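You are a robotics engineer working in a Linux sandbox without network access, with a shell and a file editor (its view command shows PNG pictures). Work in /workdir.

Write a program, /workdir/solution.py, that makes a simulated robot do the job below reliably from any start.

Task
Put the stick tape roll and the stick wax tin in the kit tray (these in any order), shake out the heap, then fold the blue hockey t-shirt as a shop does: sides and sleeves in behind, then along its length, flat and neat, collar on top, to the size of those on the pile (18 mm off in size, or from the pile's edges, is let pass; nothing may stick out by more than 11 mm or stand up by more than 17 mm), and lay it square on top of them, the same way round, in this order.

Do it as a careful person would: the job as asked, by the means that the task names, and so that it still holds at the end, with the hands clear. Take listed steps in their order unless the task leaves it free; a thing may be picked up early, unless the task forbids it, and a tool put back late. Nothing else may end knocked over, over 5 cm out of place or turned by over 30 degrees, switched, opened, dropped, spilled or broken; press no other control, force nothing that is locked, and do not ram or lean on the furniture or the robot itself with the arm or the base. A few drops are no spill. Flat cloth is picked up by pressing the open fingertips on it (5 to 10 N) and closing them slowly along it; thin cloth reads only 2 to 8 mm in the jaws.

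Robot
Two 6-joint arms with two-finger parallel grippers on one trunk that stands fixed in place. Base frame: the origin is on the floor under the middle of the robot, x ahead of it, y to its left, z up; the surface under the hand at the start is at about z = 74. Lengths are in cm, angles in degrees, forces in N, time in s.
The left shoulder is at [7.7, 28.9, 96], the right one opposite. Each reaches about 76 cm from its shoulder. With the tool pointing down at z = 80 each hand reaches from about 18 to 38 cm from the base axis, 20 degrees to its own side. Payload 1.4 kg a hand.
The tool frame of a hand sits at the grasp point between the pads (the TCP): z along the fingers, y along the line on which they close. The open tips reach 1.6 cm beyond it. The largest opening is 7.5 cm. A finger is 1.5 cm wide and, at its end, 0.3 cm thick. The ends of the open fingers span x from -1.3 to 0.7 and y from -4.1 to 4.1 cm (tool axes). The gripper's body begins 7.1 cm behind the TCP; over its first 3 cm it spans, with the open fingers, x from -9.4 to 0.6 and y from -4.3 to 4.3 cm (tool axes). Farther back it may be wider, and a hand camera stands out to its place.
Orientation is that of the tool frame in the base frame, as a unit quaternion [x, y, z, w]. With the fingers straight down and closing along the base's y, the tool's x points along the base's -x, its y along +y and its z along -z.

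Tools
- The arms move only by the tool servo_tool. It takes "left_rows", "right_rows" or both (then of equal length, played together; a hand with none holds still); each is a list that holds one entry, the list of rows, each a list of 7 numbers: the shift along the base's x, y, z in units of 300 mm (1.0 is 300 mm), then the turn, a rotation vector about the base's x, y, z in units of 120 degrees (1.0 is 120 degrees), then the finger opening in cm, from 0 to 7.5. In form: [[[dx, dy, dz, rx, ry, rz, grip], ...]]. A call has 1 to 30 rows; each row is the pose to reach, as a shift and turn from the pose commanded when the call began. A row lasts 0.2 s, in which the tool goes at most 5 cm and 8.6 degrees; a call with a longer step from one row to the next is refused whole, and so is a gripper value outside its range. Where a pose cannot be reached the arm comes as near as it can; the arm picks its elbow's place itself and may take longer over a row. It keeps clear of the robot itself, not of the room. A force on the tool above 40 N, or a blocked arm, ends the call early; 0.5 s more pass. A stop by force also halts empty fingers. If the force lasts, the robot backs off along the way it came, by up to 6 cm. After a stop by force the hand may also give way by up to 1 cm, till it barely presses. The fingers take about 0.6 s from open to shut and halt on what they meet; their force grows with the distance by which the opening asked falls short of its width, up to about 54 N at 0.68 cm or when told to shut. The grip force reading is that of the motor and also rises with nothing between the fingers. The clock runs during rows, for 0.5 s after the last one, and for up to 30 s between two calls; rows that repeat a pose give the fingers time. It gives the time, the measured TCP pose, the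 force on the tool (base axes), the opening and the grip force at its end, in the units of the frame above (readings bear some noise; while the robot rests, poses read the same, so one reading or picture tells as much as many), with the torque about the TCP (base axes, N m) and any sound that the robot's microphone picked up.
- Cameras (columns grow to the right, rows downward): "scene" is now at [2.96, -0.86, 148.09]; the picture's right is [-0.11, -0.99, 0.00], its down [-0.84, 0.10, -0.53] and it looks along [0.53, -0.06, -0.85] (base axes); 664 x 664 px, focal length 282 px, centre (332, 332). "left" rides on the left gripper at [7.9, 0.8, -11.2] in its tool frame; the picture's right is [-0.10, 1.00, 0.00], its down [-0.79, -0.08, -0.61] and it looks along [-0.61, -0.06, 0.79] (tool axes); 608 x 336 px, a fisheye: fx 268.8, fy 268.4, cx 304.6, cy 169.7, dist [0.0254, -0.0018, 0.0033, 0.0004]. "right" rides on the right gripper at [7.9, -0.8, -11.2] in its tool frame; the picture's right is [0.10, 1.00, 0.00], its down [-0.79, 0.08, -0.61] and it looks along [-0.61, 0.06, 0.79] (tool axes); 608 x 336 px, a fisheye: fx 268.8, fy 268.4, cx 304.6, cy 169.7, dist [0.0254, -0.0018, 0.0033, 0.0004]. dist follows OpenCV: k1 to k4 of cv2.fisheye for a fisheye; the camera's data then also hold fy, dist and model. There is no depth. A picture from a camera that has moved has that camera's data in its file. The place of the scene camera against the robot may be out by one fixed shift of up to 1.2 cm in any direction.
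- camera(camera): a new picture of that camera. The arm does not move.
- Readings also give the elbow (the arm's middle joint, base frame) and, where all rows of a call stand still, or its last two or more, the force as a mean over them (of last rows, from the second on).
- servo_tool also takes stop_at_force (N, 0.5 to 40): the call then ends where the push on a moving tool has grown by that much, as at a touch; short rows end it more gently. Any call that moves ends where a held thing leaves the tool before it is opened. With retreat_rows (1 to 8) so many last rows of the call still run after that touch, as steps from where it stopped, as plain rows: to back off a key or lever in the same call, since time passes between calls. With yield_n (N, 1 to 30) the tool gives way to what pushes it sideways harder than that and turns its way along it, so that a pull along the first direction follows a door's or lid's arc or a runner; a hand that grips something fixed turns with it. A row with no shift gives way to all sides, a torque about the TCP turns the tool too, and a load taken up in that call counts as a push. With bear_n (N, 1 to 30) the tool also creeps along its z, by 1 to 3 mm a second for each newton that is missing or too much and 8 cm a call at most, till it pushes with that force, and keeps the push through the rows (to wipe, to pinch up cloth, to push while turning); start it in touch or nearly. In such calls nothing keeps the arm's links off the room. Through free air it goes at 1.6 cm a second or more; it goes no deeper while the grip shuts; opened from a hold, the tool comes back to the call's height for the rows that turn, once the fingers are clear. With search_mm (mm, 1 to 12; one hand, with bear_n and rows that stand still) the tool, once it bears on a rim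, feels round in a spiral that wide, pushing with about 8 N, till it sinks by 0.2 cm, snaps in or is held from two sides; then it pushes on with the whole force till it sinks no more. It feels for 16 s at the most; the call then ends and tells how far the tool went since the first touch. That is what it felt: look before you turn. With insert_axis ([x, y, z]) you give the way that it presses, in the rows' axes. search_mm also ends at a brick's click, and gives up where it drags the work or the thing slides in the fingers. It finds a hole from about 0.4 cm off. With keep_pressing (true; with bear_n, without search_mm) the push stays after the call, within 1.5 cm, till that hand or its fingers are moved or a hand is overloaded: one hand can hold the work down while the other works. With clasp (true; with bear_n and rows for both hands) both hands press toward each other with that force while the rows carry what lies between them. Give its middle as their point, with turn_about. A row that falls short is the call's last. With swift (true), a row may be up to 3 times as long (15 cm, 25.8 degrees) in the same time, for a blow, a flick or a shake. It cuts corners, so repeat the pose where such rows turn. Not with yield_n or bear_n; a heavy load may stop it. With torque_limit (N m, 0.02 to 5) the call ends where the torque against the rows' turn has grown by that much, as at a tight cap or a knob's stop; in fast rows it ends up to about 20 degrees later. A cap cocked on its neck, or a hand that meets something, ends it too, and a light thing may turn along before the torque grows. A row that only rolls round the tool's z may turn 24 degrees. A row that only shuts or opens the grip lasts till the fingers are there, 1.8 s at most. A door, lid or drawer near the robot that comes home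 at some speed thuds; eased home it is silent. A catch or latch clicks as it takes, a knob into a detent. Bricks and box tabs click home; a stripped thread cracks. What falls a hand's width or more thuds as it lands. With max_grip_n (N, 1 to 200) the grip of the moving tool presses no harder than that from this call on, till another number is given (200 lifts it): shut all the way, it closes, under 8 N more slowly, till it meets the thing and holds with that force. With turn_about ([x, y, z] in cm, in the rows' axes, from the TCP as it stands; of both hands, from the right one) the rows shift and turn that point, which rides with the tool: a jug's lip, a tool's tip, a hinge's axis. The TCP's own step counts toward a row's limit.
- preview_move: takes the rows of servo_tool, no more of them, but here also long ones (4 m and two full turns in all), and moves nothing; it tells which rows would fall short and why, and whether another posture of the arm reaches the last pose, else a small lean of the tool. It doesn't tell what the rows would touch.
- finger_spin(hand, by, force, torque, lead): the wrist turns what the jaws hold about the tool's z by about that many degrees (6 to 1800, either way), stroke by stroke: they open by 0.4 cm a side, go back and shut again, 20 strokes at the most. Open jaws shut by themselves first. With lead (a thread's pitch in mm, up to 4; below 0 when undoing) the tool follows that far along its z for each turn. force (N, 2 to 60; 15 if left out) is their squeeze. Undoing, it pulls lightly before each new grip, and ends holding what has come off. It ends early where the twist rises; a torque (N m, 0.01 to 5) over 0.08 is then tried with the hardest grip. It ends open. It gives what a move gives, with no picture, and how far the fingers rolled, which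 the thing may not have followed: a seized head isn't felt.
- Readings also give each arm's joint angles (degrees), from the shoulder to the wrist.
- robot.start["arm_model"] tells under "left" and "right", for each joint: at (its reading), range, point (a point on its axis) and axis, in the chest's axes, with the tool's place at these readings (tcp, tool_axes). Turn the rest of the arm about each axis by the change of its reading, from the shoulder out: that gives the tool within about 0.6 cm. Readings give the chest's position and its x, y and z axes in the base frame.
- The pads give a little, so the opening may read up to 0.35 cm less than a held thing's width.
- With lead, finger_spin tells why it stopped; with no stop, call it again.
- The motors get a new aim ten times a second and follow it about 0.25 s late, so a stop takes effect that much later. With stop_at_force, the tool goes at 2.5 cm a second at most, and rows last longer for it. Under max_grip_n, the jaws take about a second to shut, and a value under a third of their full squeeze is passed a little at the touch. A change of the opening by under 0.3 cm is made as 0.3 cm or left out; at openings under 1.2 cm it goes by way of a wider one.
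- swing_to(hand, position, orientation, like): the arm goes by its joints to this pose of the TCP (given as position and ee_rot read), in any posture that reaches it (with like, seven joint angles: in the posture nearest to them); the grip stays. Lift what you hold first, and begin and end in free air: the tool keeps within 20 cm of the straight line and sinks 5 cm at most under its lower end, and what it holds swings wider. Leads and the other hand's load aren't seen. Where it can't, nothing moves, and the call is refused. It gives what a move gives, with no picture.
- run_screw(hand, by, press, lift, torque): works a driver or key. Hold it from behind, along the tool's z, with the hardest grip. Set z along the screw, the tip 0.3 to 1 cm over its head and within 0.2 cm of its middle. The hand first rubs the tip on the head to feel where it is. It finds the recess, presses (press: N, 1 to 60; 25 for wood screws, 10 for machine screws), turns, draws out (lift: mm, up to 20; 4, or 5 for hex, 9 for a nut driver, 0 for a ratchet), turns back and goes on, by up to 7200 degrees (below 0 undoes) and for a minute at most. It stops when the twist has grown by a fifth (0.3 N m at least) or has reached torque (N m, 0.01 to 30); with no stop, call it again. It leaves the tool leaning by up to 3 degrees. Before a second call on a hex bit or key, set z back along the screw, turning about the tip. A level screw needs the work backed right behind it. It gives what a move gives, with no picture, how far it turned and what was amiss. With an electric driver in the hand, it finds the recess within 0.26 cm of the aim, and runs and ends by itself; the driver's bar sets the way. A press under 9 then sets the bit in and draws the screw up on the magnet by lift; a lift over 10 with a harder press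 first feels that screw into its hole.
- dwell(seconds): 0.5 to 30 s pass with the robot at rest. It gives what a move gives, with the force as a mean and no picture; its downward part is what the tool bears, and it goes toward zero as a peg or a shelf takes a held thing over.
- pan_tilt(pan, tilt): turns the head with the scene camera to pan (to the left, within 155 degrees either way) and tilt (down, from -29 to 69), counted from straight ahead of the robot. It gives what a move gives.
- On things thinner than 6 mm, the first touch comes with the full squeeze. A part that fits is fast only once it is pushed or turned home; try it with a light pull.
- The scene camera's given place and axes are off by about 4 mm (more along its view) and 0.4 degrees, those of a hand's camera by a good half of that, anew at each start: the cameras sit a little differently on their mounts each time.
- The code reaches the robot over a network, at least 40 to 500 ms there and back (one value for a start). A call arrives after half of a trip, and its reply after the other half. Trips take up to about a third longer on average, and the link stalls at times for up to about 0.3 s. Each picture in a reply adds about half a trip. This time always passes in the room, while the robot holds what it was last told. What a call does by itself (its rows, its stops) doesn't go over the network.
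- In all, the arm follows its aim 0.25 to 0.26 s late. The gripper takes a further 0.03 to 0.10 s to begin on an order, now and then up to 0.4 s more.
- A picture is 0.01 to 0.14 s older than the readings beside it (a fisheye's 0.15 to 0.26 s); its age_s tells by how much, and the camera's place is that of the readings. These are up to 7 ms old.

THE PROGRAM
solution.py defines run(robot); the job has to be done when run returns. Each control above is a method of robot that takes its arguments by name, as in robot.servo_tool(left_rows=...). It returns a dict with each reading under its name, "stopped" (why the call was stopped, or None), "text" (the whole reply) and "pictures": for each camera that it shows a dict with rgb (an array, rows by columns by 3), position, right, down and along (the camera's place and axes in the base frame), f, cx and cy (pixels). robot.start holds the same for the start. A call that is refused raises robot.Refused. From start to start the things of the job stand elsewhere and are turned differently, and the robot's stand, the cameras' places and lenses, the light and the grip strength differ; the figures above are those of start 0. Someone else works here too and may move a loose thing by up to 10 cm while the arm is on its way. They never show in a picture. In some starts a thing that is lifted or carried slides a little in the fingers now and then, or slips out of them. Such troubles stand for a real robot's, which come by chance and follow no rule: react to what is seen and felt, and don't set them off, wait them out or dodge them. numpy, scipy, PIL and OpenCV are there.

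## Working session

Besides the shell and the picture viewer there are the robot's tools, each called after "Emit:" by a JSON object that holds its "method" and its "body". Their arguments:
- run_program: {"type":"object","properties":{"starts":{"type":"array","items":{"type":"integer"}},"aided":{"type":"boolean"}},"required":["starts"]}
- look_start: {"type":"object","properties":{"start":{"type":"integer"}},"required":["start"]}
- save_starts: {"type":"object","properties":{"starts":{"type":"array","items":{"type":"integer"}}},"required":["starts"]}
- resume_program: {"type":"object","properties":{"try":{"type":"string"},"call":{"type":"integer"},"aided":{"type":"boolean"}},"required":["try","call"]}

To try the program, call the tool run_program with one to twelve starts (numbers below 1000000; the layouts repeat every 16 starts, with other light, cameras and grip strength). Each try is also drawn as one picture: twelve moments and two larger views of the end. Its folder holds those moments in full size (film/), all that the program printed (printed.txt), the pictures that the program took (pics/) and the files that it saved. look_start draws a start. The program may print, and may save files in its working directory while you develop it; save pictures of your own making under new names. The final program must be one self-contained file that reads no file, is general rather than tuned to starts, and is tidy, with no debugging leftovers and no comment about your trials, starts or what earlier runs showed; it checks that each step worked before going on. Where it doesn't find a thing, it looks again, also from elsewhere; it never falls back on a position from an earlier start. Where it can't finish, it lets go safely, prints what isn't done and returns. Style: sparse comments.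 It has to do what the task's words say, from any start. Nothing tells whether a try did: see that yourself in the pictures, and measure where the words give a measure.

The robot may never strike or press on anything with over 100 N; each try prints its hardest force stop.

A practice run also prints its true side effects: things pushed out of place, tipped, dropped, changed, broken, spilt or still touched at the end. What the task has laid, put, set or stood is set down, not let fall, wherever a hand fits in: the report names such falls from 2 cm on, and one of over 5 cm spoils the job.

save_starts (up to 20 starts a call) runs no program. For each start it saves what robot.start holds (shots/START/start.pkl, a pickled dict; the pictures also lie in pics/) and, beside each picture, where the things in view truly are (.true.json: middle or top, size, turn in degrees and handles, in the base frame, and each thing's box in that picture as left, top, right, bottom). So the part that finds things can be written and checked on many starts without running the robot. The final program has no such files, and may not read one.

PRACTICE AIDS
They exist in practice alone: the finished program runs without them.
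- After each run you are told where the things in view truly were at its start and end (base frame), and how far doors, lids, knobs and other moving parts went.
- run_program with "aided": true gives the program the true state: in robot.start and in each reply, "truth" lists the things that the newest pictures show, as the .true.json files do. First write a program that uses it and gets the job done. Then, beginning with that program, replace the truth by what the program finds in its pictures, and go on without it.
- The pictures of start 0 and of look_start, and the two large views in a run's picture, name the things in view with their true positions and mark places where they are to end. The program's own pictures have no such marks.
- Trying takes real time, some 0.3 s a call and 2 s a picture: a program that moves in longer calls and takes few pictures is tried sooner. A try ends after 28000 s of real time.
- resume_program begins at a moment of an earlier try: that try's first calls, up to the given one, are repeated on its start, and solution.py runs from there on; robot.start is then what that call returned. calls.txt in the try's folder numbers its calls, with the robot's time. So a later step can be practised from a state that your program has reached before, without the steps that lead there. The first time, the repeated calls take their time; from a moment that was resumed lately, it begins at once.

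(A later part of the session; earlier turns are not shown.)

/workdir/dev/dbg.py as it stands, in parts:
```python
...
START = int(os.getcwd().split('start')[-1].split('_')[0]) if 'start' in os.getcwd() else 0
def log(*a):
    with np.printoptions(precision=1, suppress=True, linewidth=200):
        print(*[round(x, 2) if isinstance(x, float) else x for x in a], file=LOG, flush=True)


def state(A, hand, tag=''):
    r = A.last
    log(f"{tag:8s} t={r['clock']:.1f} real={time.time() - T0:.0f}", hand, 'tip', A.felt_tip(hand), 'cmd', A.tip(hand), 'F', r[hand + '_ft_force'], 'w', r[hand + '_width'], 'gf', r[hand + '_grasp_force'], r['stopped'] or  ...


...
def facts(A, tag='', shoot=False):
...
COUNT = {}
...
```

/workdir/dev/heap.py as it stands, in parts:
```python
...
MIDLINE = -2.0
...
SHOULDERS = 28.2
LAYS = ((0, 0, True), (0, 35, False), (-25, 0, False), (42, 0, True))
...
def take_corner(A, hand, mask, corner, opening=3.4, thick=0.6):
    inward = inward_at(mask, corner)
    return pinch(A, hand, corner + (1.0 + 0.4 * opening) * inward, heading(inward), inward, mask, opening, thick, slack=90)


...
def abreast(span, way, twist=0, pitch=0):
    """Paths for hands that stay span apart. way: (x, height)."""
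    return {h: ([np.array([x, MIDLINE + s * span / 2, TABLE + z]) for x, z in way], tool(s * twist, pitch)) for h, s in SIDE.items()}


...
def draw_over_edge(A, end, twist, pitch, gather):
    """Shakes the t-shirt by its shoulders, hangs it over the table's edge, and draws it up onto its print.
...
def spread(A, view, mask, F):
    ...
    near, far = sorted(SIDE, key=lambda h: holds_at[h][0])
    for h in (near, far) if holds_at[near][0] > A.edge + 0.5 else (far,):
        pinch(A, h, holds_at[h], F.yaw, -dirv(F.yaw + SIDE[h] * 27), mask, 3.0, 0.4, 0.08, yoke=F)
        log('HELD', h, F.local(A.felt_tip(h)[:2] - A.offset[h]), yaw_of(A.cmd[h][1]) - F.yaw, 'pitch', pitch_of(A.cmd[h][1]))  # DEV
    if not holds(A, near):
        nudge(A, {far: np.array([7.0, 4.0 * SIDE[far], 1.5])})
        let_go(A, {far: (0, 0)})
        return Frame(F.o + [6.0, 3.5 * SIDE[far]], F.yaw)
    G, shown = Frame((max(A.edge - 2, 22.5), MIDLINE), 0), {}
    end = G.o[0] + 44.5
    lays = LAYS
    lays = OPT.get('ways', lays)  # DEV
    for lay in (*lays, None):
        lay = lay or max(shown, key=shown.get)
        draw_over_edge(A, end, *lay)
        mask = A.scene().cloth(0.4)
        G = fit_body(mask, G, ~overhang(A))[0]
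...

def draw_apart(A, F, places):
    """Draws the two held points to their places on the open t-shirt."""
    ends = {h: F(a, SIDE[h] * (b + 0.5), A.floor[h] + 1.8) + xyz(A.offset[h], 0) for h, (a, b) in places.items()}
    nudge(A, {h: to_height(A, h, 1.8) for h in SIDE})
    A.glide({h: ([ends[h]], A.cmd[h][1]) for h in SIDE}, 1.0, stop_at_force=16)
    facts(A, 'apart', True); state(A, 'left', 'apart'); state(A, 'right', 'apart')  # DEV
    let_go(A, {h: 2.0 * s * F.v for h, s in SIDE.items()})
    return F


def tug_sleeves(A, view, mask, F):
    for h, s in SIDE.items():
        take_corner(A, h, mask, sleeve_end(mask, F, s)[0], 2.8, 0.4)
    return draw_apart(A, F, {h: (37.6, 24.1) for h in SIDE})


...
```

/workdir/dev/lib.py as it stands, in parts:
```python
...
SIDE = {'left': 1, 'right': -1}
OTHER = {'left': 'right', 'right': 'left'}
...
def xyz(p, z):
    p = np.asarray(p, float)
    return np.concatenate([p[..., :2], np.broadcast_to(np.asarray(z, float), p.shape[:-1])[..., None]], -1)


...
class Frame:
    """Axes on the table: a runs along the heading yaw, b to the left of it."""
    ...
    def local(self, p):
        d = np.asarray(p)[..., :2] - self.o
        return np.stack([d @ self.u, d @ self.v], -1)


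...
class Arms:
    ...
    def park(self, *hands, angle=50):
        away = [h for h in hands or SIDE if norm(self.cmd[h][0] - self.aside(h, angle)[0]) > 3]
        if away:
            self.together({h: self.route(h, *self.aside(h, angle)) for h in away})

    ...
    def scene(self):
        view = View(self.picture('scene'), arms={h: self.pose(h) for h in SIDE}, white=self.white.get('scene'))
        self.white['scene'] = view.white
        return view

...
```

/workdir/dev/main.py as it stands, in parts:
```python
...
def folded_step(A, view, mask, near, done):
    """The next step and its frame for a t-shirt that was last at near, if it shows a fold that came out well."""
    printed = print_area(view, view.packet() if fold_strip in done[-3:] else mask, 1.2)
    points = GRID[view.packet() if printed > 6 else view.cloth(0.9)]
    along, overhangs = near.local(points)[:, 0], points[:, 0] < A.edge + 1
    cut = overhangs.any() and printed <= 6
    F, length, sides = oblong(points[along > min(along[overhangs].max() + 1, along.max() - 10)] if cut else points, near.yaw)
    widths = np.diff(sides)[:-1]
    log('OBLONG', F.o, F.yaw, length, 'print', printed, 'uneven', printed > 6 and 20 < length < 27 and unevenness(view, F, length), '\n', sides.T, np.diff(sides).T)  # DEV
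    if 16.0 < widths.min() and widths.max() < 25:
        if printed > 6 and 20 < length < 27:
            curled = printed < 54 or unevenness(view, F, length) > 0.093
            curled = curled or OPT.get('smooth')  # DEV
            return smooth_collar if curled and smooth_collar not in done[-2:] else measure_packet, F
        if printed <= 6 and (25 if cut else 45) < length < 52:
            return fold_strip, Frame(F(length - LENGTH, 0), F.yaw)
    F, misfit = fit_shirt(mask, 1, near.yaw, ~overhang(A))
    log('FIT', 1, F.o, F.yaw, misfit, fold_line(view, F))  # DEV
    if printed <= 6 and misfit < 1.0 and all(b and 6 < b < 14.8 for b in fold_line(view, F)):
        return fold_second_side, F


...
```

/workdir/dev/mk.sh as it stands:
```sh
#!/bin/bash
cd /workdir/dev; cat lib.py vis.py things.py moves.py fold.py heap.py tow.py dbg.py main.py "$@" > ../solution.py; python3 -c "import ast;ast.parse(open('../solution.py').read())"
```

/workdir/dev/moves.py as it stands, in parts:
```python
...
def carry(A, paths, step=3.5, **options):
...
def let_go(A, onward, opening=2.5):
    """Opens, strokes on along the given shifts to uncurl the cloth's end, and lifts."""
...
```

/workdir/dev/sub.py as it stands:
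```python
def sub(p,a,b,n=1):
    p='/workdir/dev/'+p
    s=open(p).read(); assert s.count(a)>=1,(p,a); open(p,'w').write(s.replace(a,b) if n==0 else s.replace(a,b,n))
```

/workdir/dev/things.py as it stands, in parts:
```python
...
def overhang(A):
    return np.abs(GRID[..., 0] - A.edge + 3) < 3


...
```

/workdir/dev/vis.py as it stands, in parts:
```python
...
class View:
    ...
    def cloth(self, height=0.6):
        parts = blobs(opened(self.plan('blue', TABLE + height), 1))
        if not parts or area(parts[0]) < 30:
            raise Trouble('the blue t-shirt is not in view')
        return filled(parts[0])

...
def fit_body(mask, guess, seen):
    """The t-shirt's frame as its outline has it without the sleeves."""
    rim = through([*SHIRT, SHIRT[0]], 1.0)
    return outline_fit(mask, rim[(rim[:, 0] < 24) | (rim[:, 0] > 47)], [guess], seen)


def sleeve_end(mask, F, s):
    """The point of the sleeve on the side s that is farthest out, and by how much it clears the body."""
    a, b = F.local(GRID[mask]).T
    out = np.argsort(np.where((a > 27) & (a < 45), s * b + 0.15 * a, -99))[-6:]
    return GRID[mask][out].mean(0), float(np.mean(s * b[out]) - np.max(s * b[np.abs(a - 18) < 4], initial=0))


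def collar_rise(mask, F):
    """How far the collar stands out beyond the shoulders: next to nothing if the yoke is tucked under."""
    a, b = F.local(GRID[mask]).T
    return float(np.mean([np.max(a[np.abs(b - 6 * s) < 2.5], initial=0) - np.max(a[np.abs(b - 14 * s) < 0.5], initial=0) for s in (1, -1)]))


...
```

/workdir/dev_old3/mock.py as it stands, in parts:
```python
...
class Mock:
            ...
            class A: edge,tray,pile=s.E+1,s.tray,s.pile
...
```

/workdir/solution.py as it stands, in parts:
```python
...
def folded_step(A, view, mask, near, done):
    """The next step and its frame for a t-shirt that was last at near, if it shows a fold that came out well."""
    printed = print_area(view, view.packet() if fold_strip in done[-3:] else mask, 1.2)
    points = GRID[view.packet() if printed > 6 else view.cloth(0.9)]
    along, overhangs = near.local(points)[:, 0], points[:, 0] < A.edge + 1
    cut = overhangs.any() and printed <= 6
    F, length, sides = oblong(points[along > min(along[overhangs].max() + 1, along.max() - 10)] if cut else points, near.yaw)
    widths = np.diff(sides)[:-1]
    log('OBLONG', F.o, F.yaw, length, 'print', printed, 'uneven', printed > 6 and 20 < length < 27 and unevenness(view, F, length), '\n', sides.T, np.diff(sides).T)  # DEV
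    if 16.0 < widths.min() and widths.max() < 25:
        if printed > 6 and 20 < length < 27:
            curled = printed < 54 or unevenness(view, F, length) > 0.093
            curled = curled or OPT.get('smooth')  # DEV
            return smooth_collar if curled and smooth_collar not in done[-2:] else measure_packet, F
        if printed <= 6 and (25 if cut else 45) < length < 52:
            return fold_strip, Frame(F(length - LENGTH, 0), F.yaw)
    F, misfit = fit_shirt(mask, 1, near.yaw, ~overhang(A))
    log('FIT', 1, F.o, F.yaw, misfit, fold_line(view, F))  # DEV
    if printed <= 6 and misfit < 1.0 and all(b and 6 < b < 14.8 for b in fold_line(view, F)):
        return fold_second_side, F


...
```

```bash
cd /workdir; T=runs/mock_start7/tags; RAW="(170,170,480,480)" Z=1.3 python3 dev/show.py 4 $T/0075_hung_scene.png $T/0080_above_scene.png $T/0082_landed_scene.png $T/0084_laid_scene.png $T/0119_hung_scene.png $T/0124_above_scene.png $T/0126_landed_scene.png $T/0128_laid_scene.png; cat dev/show.py
```

```text
import sys
exec(open('/workdir/dev/all.py').read())
from util import *
import os
cols=int(sys.argv[1]); ims=[];labs=[]
box=eval(os.environ.get('BOX','(15,85,-65,15)')); res=float(os.environ.get('RES',0.25)); skip=int(os.environ.get('SKIP',1)); only=os.environ.get('ONLY','')
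w=int((box[3]-box[2])/res)
for d in sys.argv[2:]:
    fs=[f for f in sorted(glob.glob(d+'/pics/*.png')) if '/000_' not in f and only in f.split('/')[-1]][skip:] if os.path.isdir(d) else [d]
    if 'PICK' in os.environ: fs=[fs[i] for i in eval(os.environ['PICK']) if -len(fs)<=i<len(fs)]
    for f in fs:
        p=load(f)
        if 'scene' in f and 'RAW' in os.environ:
            x0,y0,x1,y1=eval(os.environ['RAW']); im=cv2.resize(p['rgb'][y0:y1,x0:x1],(w,w*(y1-y0)//(x1-x0)),interpolation=cv2.INTER_CUBIC)
        else:
            im=plan_view(p,z=float(os.environ.get('Z',74.3)),box=box,res=res) if 'scene' in f else cv2.resize(p['rgb'],(w,w*336//608),interpolation=cv2.INTER_AREA)
        ims.append(im); labs.append(f.split('start')[-1].split('/')[0]+' '+f.split('/')[-1][:-4])
    while os.path.isdir(d) and len(ims)%cols and 'FLOW' not in os.environ: ims.append(np.zeros((2,2,3),np.uint8)); labs.append('')
sheet(ims,cols,'/workdir/v/a.png',labs)
```

View /workdir/v/a.png

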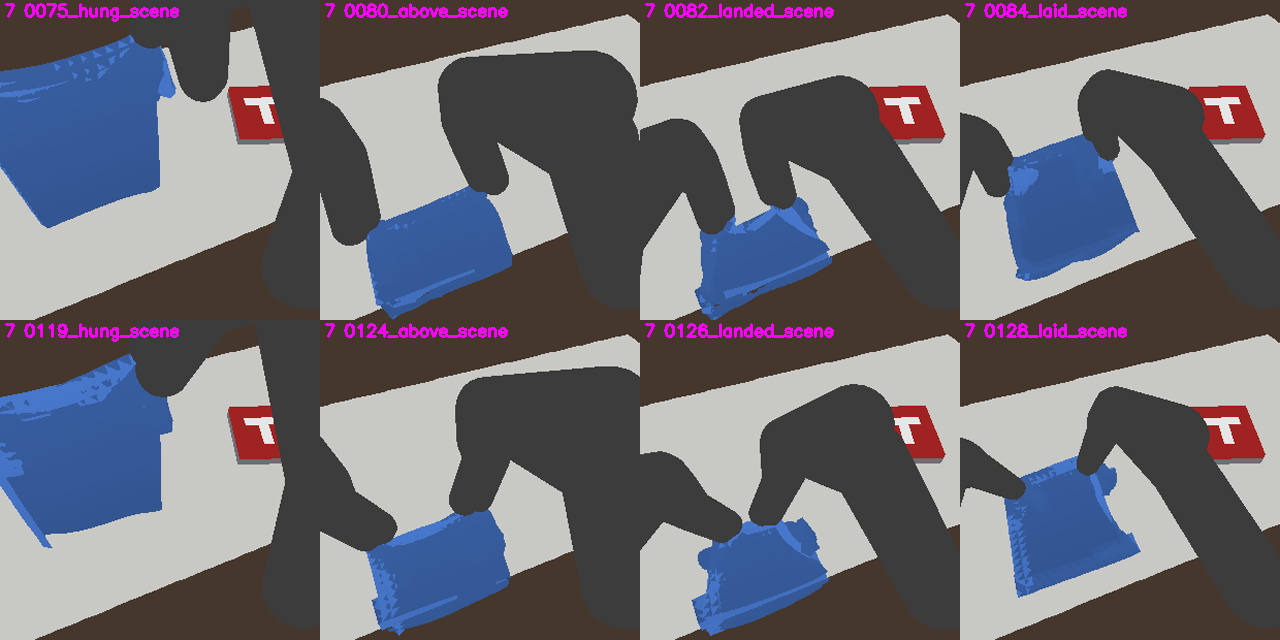

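```bash
cd /workdir/dev; python3 - <<'E'
from sub import sub
sub('vis.py', 'def sleeve_end(mask, F, s):', 'def sleeve_end(mask, F, s, ahead=0.15):')
sub('vis.py', 's * b + 0.15 * a, -99', 's * b + ahead * a, -99')
s = open('heap.py').read()
i, j = s.index("    G, shown = Frame((max(A.edge - 2, 22.5), MIDLINE), 0), {}"), s.index('def draw_apart(')
s = s[:i] + '''    G = Frame((max(A.edge - 2, 22.5), MIDLINE), 0)
    end = G.o[0] + 44.5
    lays = LAYS
    lays = OPT.get('ways', lays)  # DEV
    for lay in lays:
        draw_over_edge(A, end, *lay)
        mask = A.scene().cloth(0.4)
        G = fit_body(mask, G, ~overhang(A))[0]
        shown = {h: sleeve_end(mask, G, s)[1] for h, s in SIDE.items()}
        facts(A, 'laid'); state(A, 'left', 'laid'); state(A, 'right', 'laid'); log('LAID', lay, G.o, G.yaw, np.array(list(shown.values())), 'collar', collar_rise(mask, G))  # DEV
        if lays.index(lay) + 1 < OPT.get('least', 0) and not COUNT.get('laid'): continue  # DEV
        if max(shown.values()) > 3.3:
            break
    COUNT['laid'] = COUNT.get('laid', 0) + 1  # DEV
    carry(A, abreast(SHOULDERS, [(end, 6.5), (end - 1.5, 2.3), (end, 2.1)], max(lay[0], 0)), 1.5)
    facts(A, 'hopped', True)  # DEV
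    if min(shown.values()) < 4.5 < max(shown.values()) + 1.5:
        return sweep_out(A, min(SIDE, key=shown.get), G)
    let_go(A, {h: (1.5, 0) for h in SIDE})
    return G


def sweep_out(A, hand, F):
    """Lifts a shoulder till its sleeve hangs free, and lays it down inward, so that the sleeve trails out and can be taken."""
    s = SIDE[hand]
    let_go(A, {OTHER[hand]: (1.5, 0)})
    A.park(OTHER[hand])
    way = [F(a, s * b, z) + xyz(A.offset[hand], 0) for a, b, z in ((42, 15, 9), (40, 18.5, 16), (40.5, 16, 12), (41.5, 5.5, 3.3))]
    carry(A, {hand: (way, None)}, 2.5)
    facts(A, 'sweep', True); state(A, hand, 'sweep')  # DEV
    let_go(A, {hand: (0, 0)})
    A.park()
    mask = A.scene().cloth(0.4)
    facts(A, 'swept'); log('SWEPT', hand, [F.local(sleeve_end(mask, F, k, 0.55 if k == s else 0.15)[0]) for k in (1, -1)])  # DEV
    return tug_sleeves(A, None, mask, F, hand)


''' + s[j:]
s = s.replace('''def tug_sleeves(A, view, mask, F):
    for h, s in SIDE.items():
        take_corner(A, h, mask, sleeve_end(mask, F, s)[0], 2.8, 0.4)
''', '''def tug_sleeves(A, view, mask, F, swept=None):
    for h, s in SIDE.items():
        take_corner(A, h, mask, sleeve_end(mask, F, s, 0.55 if h == swept else 0.15)[0], 2.8, 0.4)
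''')
open('heap.py', 'w').write(s)
E
cd /workdir; cat > dev/o1.py <<'E'


_k = START // 16 + START
OPT = dict(real=4700, relay=int(START in (52, 60, 49, 66)), least=3, ways=[LAYS[(_k + i) % 4] for i in range(4)] + [(42, 0, False)], smooth=START in (23, 47, 35), nohome=0)
E
pkill -f mock.py; sed -i 's/relay=int(START in (52, 60, 49, 66))/relay=int(START in (52, 60, 49, 66, 4))/' dev/o1.py; dev/mk.sh o1.py; (timeout 200 python3 dev/mock.py 4 > /tmp/m4.txt 2>&1 &) ; timeout 200 python3 dev/mock.py 7 > /tmp/m7.txt 2>&1; tail -n 5 /tmp/m7.txt /tmp/m4.txt; for i in 7 4; do grep -E 'MARK|TROUBLE|LAID|!|Error|File|TOW|TRIM|END|SWEPT|DONE|sweep' runs/mock_start$i/log.txt | cut -c1-200; done
```

```text
==> /tmp/m7.txt <==
Not done: the tape roll is not seen in the tray.
Not done: the wax tin is not seen in the tray.
Not done: the t-shirt does not lie folded on the pile.
start 7 time 1112 real 181

==> /tmp/m4.txt <==
MARK fold_first_side 7
MARK fold_second_side 32
MARK fold_strip 55
MARK shake_out 62
MARK shake_out 78
   ! force []
   ! force []
MARK spread 134
LAID (42, 0, True) [20.  -4.2] 4.0 [5. 3.] collar 8.28
LAID (0, 0, True) [20.2 -3.8] 4.5 [-1.7  0.1] collar 6.41
LAID (0, 35, False) [19.9 -4.1] 4.5 [ 4.7 -0. ] collar 6.46
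  PTS sweep t=265 hR(36.6,-15.5,74.2) hL(37.1,13.6,74.2) sL(64.1,12.6,74.2) sR(65.5,-17.2,74.2) nk(63.9,-10.5,74.2) top 77.8
sweep    t=265.0 real=45 right tip [61.6 -6.4 77.3] cmd [61.6 -6.4 77.3] F [0, 0, 0] w 0.35 gf 50 
SWEPT right [array([41.6, 16.7]), array([ 44., -17.])]
   ! force []
MARK lay_again 201
   ! force []
   ! force []
   ! force []
   ! force []
MARK spread 317
LAID (42, 0, True) [18.7 -1.7] 0.0 [4.  5.6] collar 7.12
  PTS sweep t=526 hR(37.5,-17.0,74.2) hL(35.0,10.9,74.2) sL(65.0,13.4,74.2) sR(64.6,-17.9,74.2) nk(60.9,8.6,74.2) top 77.5
sweep    t=526.2 real=90 left tip [60.1  4.1 77.3] cmd [60.1  4.1 77.3] F [0, 0, 0] w 0.35 gf 50 
SWEPT left [array([44.4, 16.6]), array([ 44.2, -16.7])]
   ! force []
MARK lay_again 366
   ! force []
   ! force []
   ! force []
MARK spread 454
LAID (42, 0, True) [19.9 -5.6] 4.5 [-0.7  0.7] collar 7.86
LAID (0, 0, True) [19.3 -2.9] 1.0 [ 1.9 -0.8] collar 3.54
LAID (0, 35, False) [19.3 -4.3] 1.0 [ 0.4 -0.6] collar 7.53
LAID (-25, 0, False) [19.3 -4.3] 1.0 [ 2.3 -1. ] collar 7.53
LAID (42, 0, False) [19.3 -2.9] 1.0 [2.2 0.1] collar 7.77
MARK lay_again 515
   ! force []
   ! force []
   ! force []
   ! force []
MARK spread 618
LAID (42, 0, True) [19.7 -3.9] 3.0 [ 0.9 -0. ] collar 7.93
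LAID (0, 0, True) [19.6 -3.5] 3.25 [ 2.3 -0.2] collar 6.76
LAID (0, 35, False) [19.6 -3.3] 3.25 [ 1.  -0.1] collar 6.76
LAID (-25, 0, False) [19.6 -4.5] 3.25 [ 1.7 -0.9] collar 3.64
LAID (42, 0, False) [19.5 -4.1] 3.25 [ 4.1 -0.1] collar 7.39
  PTS sweep t=1065 hR(35.3,-19.4,74.2) hL(37.3,13.6,74.2) sL(64.3,11.3,74.2) sR(65.0,-18.2,74.2) nk(62.0,-11.6,75.0) top 77.7
sweep    t=1064.6 real=176 right tip [61.2 -7.3 77.3] cmd [61.2 -7.3 77.3] F [0, 0, 0] w 0.35 gf 50 
SWEPT right [array([41.2, 16.7]), array([ 43.4, -17.4])]
   ! force []
MARK lay_again 701
DONE False
MARK lay_again 7
MARK lay_again 23
   ! force []
MARK spread 46
LAID (0, 0, True) [19.6 -3.7] 4.25 [-1.5 -0.2] collar 6.32
LAID (0, 35, False) [19.6 -3.6] 4.25 [0.4 0. ] collar 6.32
LAID (-25, 0, False) [19.6 -3.7] 4.25 [4.7 0.1] collar 6.65
  PTS sweep t=125 hR(37.6,-14.1,74.2) hL(36.5,13.8,74.2) sL(63.6,12.9,74.2) sR(65.7,-15.7,75.4) nk(64.8,-11.1,74.2) top 77.3
sweep    t=124.8 real=18 right tip [60.9 -6.1 77.3] cmd [60.9 -6.1 77.3] F [0, 0, 0] w 0.35 gf 50 
SWEPT right [array([41.3, 17.2]), array([ 44.2, -16.3])]
   ! force []
MARK lay_again 114
   ! force []
MARK spread 137
LAID (0, 0, True) [19.6 -3.2] 4.25 [ 0.3 -1.4] collar 7.08
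LAID (0, 35, False) [20.6 -3.4] 4.25 [ 1.7 -0. ] collar 6.8
LAID (-25, 0, False) [20.6 -3.4] 4.25 [ 2.5 -0. ] collar 6.93
LAID (42, 0, True) [19.8 -2.4] 0.25 [ 0.2 -0.8] collar 7.51
LAID (42, 0, False) [20.  -2.1] -0.25 [3.5 0.4] collar 7.63
  PTS sweep t=289 hR(28.1,-19.6,74.2) hL(36.2,12.4,74.2) sL(61.1,10.0,74.2) sR(64.5,-19.2,74.2) nk(58.4,-12.8,74.7) top 77.7
sweep    t=289.0 real=44 right tip [60.9 -7.7 77.3] cmd [60.9 -7.7 77.3] F [0, 0, 0] w 0.35 gf 50 
SWEPT right [array([42.1, 13.8]), array([ 43.8, -17.4])]
   ! force []
MARK lay_again 220
   ! force []
MARK spread 243
LAID (0, 0, True) [20.5  2.7] -8.0 [ 0.9 18.6] collar 6.25
  PTS sweep t=397 hR(61.0,2.3,77.3) hL(30.8,16.7,74.2) sL(66.2,12.9,74.2) sR(62.1,-18.2,74.2) nk(65.3,7.2,74.2) top 77.3
sweep    t=397.4 real=59 left tip [61.9  2.3 77.3] cmd [61.9  2.3 77.3] F [0, 0, 0] w 0.35 gf 50 
SWEPT left [array([43.2, 17.1]), array([ 44.5, -14.7])]
   ! force []
MARK shake_out 292
   ! force []
   ! force []
   ! force []
MARK spread 393
LAID (0, 0, True) [19.9 -0.6] -6.75 [ 3.1 -0.5] collar 6.7
LAID (0, 35, False) [20.1 -0.2] -6.75 [0.3 0.9] collar 6.44
LAID (-25, 0, False) [20.1  1.1] -6.75 [-0.5  0.1] collar 6.23
LAID (42, 0, True) [20.1  1. ] -6.75 [1.1 1.5] collar 6.62
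LAID (42, 0, False) [20.1  0.6] -6.75 [2.2 0.7] collar 1.96
MARK shake_out 454
   ! force []
   ! force []
   ! force []
   ! force []
   ! force []
   ! force []
   ! force []
   ! force []
   ! force []
   ! force []
MARK spread 674
LAID (0, 0, True) [20.   0.8] -7.0 [ 0.5 -2.5] collar 6.8
LAID (0, 35, False) [20.  1.] -7.0 [0.5 0.6] collar 6.57
LAID (-25, 0, False) [20.   0.9] -7.0 [0.5 0.8] collar 6.57
```

```bash
cd /workdir; T=runs/mock_start7/tags; U=runs/mock_start4/tags; RES=0.2 BOX="(16,82,-34,30)" python3 dev/show.py 4 $(ls $T/*swept*png | head -2) $(ls $U/*swept*png | head -2) $(ls $T/*apart*png | head -2) $(ls $U/*apart*png | head -2) ; grep -A8 -m1 'MARK fold_strip' runs/mock_start7/log.txt | cut -c1-200;  grep -B8 -m1 'MARK shake_out' runs/mock_start7/log.txt | cut -c1-200
```

```text
MARK fold_strip 55
pull 12 (6, np.float64(0.5134837675207782))
slid     t=74.0 real=15 right tip [26.2 -3.6 74.3] cmd [26.2 -3.6 74.3] F [0, 0, 4] w 7.0 gf 0 
    wanted [27.5 -3.4]
  PTS look t=78 hR(19.9,-7.2,58.8) hL(17.5,-1.9,59.6) sL(46.3,-2.3,74.2) sR(44.6,1.7,74.2) nk(56.0,1.3,74.2) top 75.5
OBLONG [16.6 -5. ] 9.31 40.28 print 10.75 uneven False 
 [[ -9.   -9.9 -10.  -10.  -10.1 -10.   -9.9 -10.   -9.9]
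 [  8.7  10.1  10.2  10.1  10.   10.1  10.    9.8   9.9]] [[17.7 20.  20.2 20.1 20.1 20.1 19.8 19.8 19.8]]
FIT 1 [12.2 -1.8] 22.32 2.78 [2.9000000000000057, -1.649999999999998]
slid     t=74.0 real=15 right tip [26.2 -3.6 74.3] cmd [26.2 -3.6 74.3] F [0, 0, 4] w 7.0 gf 0 
    wanted [27.5 -3.4]
  PTS look t=78 hR(19.9,-7.2,58.8) hL(17.5,-1.9,59.6) sL(46.3,-2.3,74.2) sR(44.6,1.7,74.2) nk(56.0,1.3,74.2) top 75.5
OBLONG [16.6 -5. ] 9.31 40.28 print 10.75 uneven False 
 [[ -9.   -9.9 -10.  -10.  -10.1 -10.   -9.9 -10.   -9.9]
 [  8.7  10.1  10.2  10.1  10.   10.1  10.    9.8   9.9]] [[17.7 20.  20.2 20.1 20.1 20.1 19.8 19.8 19.8]]
FIT 1 [12.2 -1.8] 22.32 2.78 [2.9000000000000057, -1.649999999999998]
FIT 0 [60.7 -1.4] -180.25 6.76
MARK shake_out 62
```

View /workdir/v/a.png

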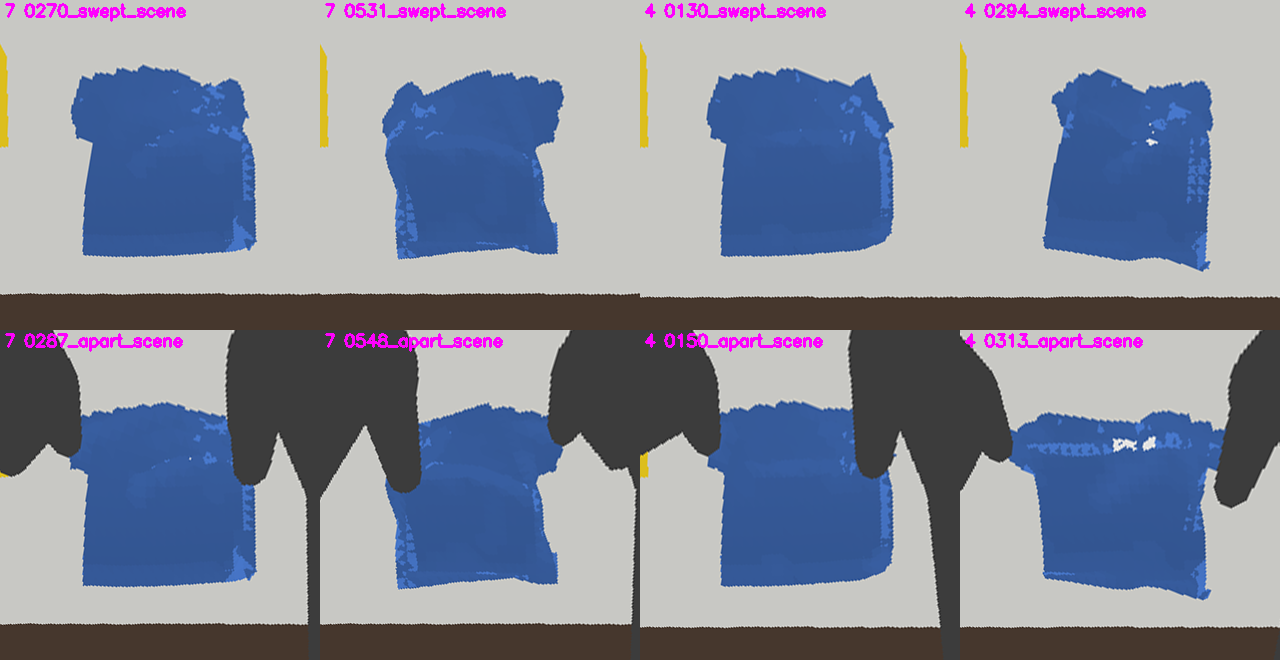

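```bash
cd /workdir/dev; python3 - <<'E'
from sub import sub
sub('vis.py', '(a > 27) & (a < 45), s * b + ahead', '(a > 27) & (a < 43.5 + 10 * ahead), s * b + ahead')
E
cd /workdir; cat > dev/o1.py <<'E'


_k = START // 16 + START
OPT = dict(real=4700, relay=int(START in (52, 60, 49, 66)), least=3, ways=[LAYS[(_k + i) % 4] for i in range(4)] + [(42, 0, False)], smooth=START in (47, 35, 15), nohome=0)
E
dev/mk.sh o1.py; (timeout 80 python3 dev/mock.py 15 > /tmp/m4.txt 2>&1 &) ; timeout 80 python3 dev/mock.py 9 > /tmp/m7.txt 2>&1; tail -n 5 /tmp/m7.txt /tmp/m4.txt; for i in 9 15; do grep -E 'MARK|TROUBLE|LAID|!|Error|File|TOW|TRIM|END|SWEPT|DONE|sweep|OBLONG' runs/mock_start$i/log.txt | cut -c1-200 | head -32; done
```

```text
==> /tmp/m7.txt <==

==> /tmp/m4.txt <==
MARK fold_first_side 7
OBLONG [28.   5.1] -12.7 43.82 print 0.19 uneven False 
MARK fold_second_side 32
OBLONG [27.   1.1] -7.81 45.38 print 0.12 uneven False 
MARK fold_strip 57
OBLONG [17.7  2.3] -7.66 39.1 print 8.56 uneven False 
MARK shake_out 64
MARK shake_out 80
   ! force []
   ! force []
   ! force []
   ! force []
   ! force []
   ! force []
MARK spread 204
LAID (0, 35, False) [19.3  0.3] -0.5 [-1.4  3.4] collar 6.38
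LAID (-25, 0, False) [19.3 -1.2] -0.5 [-0.9  3.4] collar 4.01
LAID (42, 0, True) [19.3 -0.9] -0.5 [4.5 3.5] collar 6.76
  PTS sweep t=366 hR(35.3,-16.6,74.2) hL(34.6,14.7,74.2) sL(67.1,16.9,74.2) sR(60.8,-17.5,74.2) nk(62.0,-9.5,75.4) top 77.7
sweep    t=366.0 real=67 right tip [60.3 -6.5 77.3] cmd [60.3 -6.5 77.3] F [0, 0, 0] w 0.35 gf 50 
SWEPT right [array([44.5, 18.2]), array([ 42.1, -16.5])]
   ! force []
MARK lay_again 272
   ! force []
MARK spread 295
MARK fold_first_side 12
OBLONG [ 21.8 -31.3] -2.25 45.48 print 2.25 uneven False 
MARK fold_first_side 28
OBLONG [22.8 -6.6] -4.14 46.8 print 0.38 uneven False 
MARK fold_second_side 54
OBLONG [22.9 -2.6] -1.27 48.19 print 0.25 uneven False 
MARK shake_out 78
   ! force []
   ! force []
   ! force []
   ! force []
   ! force []
   ! force []
MARK spread 229
LAID (42, 0, True) [36.5 -3.6] 5.0 [-8.2 -9.7] collar 7.2
LAID (0, 0, True) [30.4 -3.1] 7.5 [ 1.3 -2.4] collar 6.94
LAID (0, 35, False) [31.6 -4.8] 16.25 [0.1 0.4] collar 7.13
```

```bash
cd /workdir; grep -B7 -m1 'MARK shake_out' runs/mock_start15/log.txt | cut -c1-200; sed 's/printed <= 6 and (25/printed <= 16 and (25/; s/cut = overhangs.any() and printed <= 6/cut = overhangs.any() and printed <= 16/; s/if printed > 6 and 20 < length/if printed > 16 and 20 < length/; s/16.0 < widths.min() and widths.max() < 25/10 < widths.min() and widths.max() < 28/; s/view.packet() if printed > 6/view.packet() if printed > 16/' -i solution.py;  (timeout 70 python3 dev/mock.py 15 > /tmp/m4.txt 2>&1 &) ; timeout 70 python3 dev/mock.py 9 > /tmp/m7.txt 2>&1; tail -n 5 /tmp/m7.txt /tmp/m4.txt; for i in 9 15; do grep -E 'MARK|TROUBLE|LAID|!|Error|File|TOW|TRIM|END|SWEPT|DONE|sweep|OBLONG' runs/mock_start$i/log.txt | cut -c1-200 | head -32; done
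```

```text
  PTS held t=80 hR(23.1,-10.0,74.2) hL(28.6,-3.7,74.2) sL(61.3,-5.8,74.2) sR(60.9,-2.0,76.1) nk(69.8,-3.7,74.2) top 76.7
  PTS look t=86 hR(22.9,-9.7,75.2) hL(28.6,-3.7,74.2) sL(61.3,-5.8,74.2) sR(59.6,-1.5,74.2) nk(69.8,-3.7,74.2) top 76.4
OBLONG [22.9 -2.6] -1.27 48.19 print 0.25 uneven False 
 [[-7.3 -8.4 -9.3 -9.5 -9.4 -9.5 -9.4 -9.6 -9.7]
 [ 8.5  8.8  8.7  8.8  8.7  8.8  9.1 10.2 10.6]] [[15.8 17.3 18.  18.3 18.  18.3 18.5 19.8 20.3]]
FIT 1 [22.9  5.9] 1.75 2.07 [-0.09999999999999654, -0.7499999999999971]
FIT 0 [25.   7.2] -27.0 7.62
MARK shake_out 78
==> /tmp/m7.txt <==

==> /tmp/m4.txt <==
MARK fold_first_side 7
OBLONG [28.   5.1] -12.7 43.82 print 0.19 uneven False 
MARK fold_second_side 32
OBLONG [27.   1.1] -7.81 45.38 print 0.12 uneven False 
MARK fold_strip 57
OBLONG [26.9  1.2] -8.27 30.46 print 8.56 uneven False 
MARK fold_strip 64
OBLONG [47.1 -1.8] 173.14 23.41 print 28.31 uneven 0.09 
MARK smooth_collar 87
OBLONG [47.1 -1.8] 173.14 23.41 print 28.31 uneven 0.09 
MARK measure_packet 94
TOW 40 guess [14.1 27. ] 81.3 seen [ 9.8 23.8] 78.05 cover 0.28
TOW 27 guess [13.9 14.6] 53.68 seen [13.2 10.1] 75.68 cover 0.26
TOW 19 guess [11.5  8.8] 39.43 seen [11.   5.6] 69.25 cover 0.19
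TOW 13 guess [8.4 4.7] 27.17 seen [6.9 3.5] 47.92 cover 0.18
TOW 8 guess [5.5 2.2] 17.6 seen [10.   2.4] -20.65 cover 0.28
TOW 4 guess [2.8 0.7] 8.55 seen [3.6 1.4] 43.87 cover 0.4
TOW 0 guess [ 0.1 -0.2] -1.0 seen [ 2.1 -2. ] 44.75 cover 0.44
OBLONG [ 46.7 -75.9] 58.43 26.33 print 6.25 uneven 0.09 
MARK shake_out 121
MARK shake_out 138
   ! force []
MARK spread 178
LAID (0, 35, False) [19.7 -4.9] 1.5 [ 0.2 -1. ] collar 7.27
LAID (-25, 0, False) [19.8 -4.4] 1.0 [ 2.3 -1.1] collar 7.37
LAID (42, 0, True) [18.8 -3.1] 1.0 [2.  4.2] collar 6.67
  PTS sweep t=319 hR(37.9,-14.3,74.2) hL(35.8,13.8,74.2) sL(60.9,14.0,74.2) sR(65.0,-19.4,74.2) nk(60.6,6.6,74.2) top 77.7
sweep    t=319.4 real=52 left tip [59.8  3.2 77.3] cmd [59.8  3.2 77.3] F [0, 0, 0] w 0.35 gf 50 
SWEPT left [array([42.2, 16.6]), array([ 44.6, -17.2])]
MARK shake_out 246
   ! force []
MARK fold_first_side 12
OBLONG [ 21.8 -31.3] -2.25 45.48 print 2.25 uneven False 
MARK fold_first_side 28
OBLONG [22.8 -6.6] -4.14 46.8 print 0.38 uneven False 
MARK fold_second_side 54
OBLONG [22.9 -2.6] -1.27 48.19 print 0.25 uneven False 
MARK fold_strip 78
OBLONG [21.5 -3.3] 0.77 36.35 print 1.25 uneven False 
MARK fold_strip 85
OBLONG [43.8 -3. ] 181.68 23.59 print 39.25 uneven 0.08 
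MARK smooth_collar 108
OBLONG [43.8 -3. ] 181.68 23.59 print 39.25 uneven 0.08 
MARK measure_packet 115
TOW 40 guess [21.9 29.7] 54.34 seen [19.9 34.8] 72.65 cover 0.43
TOW 40 guess [21.8 26.8] 54.27 seen [19.3 31.6] 69.45 cover 0.41
TOW 27 guess [18.4 15.7] 36.04 seen [14.9 19.9] 44.17 cover 0.33
TOW 19 guess [14.1 10.4] 22.62 seen [13.3 14.5] 43.68 cover 0.25
TOW 13 guess [10.3  6.7] 14.97 seen [ 9.  10.3] 29.47 cover 0.26
TOW 8 guess [6.5 3.6] 9.06 seen [5.8 7.2] 23.56 cover 0.33
TOW 4 guess [3.4 1.5] 4.42 seen [2.8 5.5] 18.92 cover 0.36
TOW 0 guess [ 0.1 -0.2] -1.0 seen [0.2 3.6] 13.5 cover 0.35
OBLONG [ 34.9 -94.4] 70.29 29.83 print 7.94 uneven False 
MARK shake_out 144
   ! force []
   ! force []
MARK spread 201
LAID (42, 0, True) [29.   0.1] -4.0 [2.5 3.3] collar 7.12
LAID (0, 0, True) [32.9 -0.4] -4.75 [-2.5 -2.5] collar 5.84
LAID (0, 35, False) [30.9 -0.9] -1.75 [-3.3 -3.5] collar 7.14
LAID (-25, 0, False) [32.7 -0.9] -4.0 [-2.  -4.7] collar 5.89
LAID (42, 0, False) [32.5  0.9] -2.25 [0.4 1.8] collar 7.5
MARK shake_out 262
```

```bash
cd /workdir; pkill -f mock.py; sed -i 's/if 16.0 < widths.min()/if 15.0 < widths.min()/' dev/main.py; dev/mk.sh o1.py; tail -4 solution.py; grep -n 'widths.min' solution.py
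```

```text
_k = START // 16 + START
OPT = dict(real=4700, relay=int(START in (52, 60, 49, 66)), least=3, ways=[LAYS[(_k + i) % 4] for i in range(4)] + [(42, 0, False)], smooth=START in (47, 35, 15), nohome=0)
2085:    if 15.0 < widths.min() and widths.max() < 25:
```

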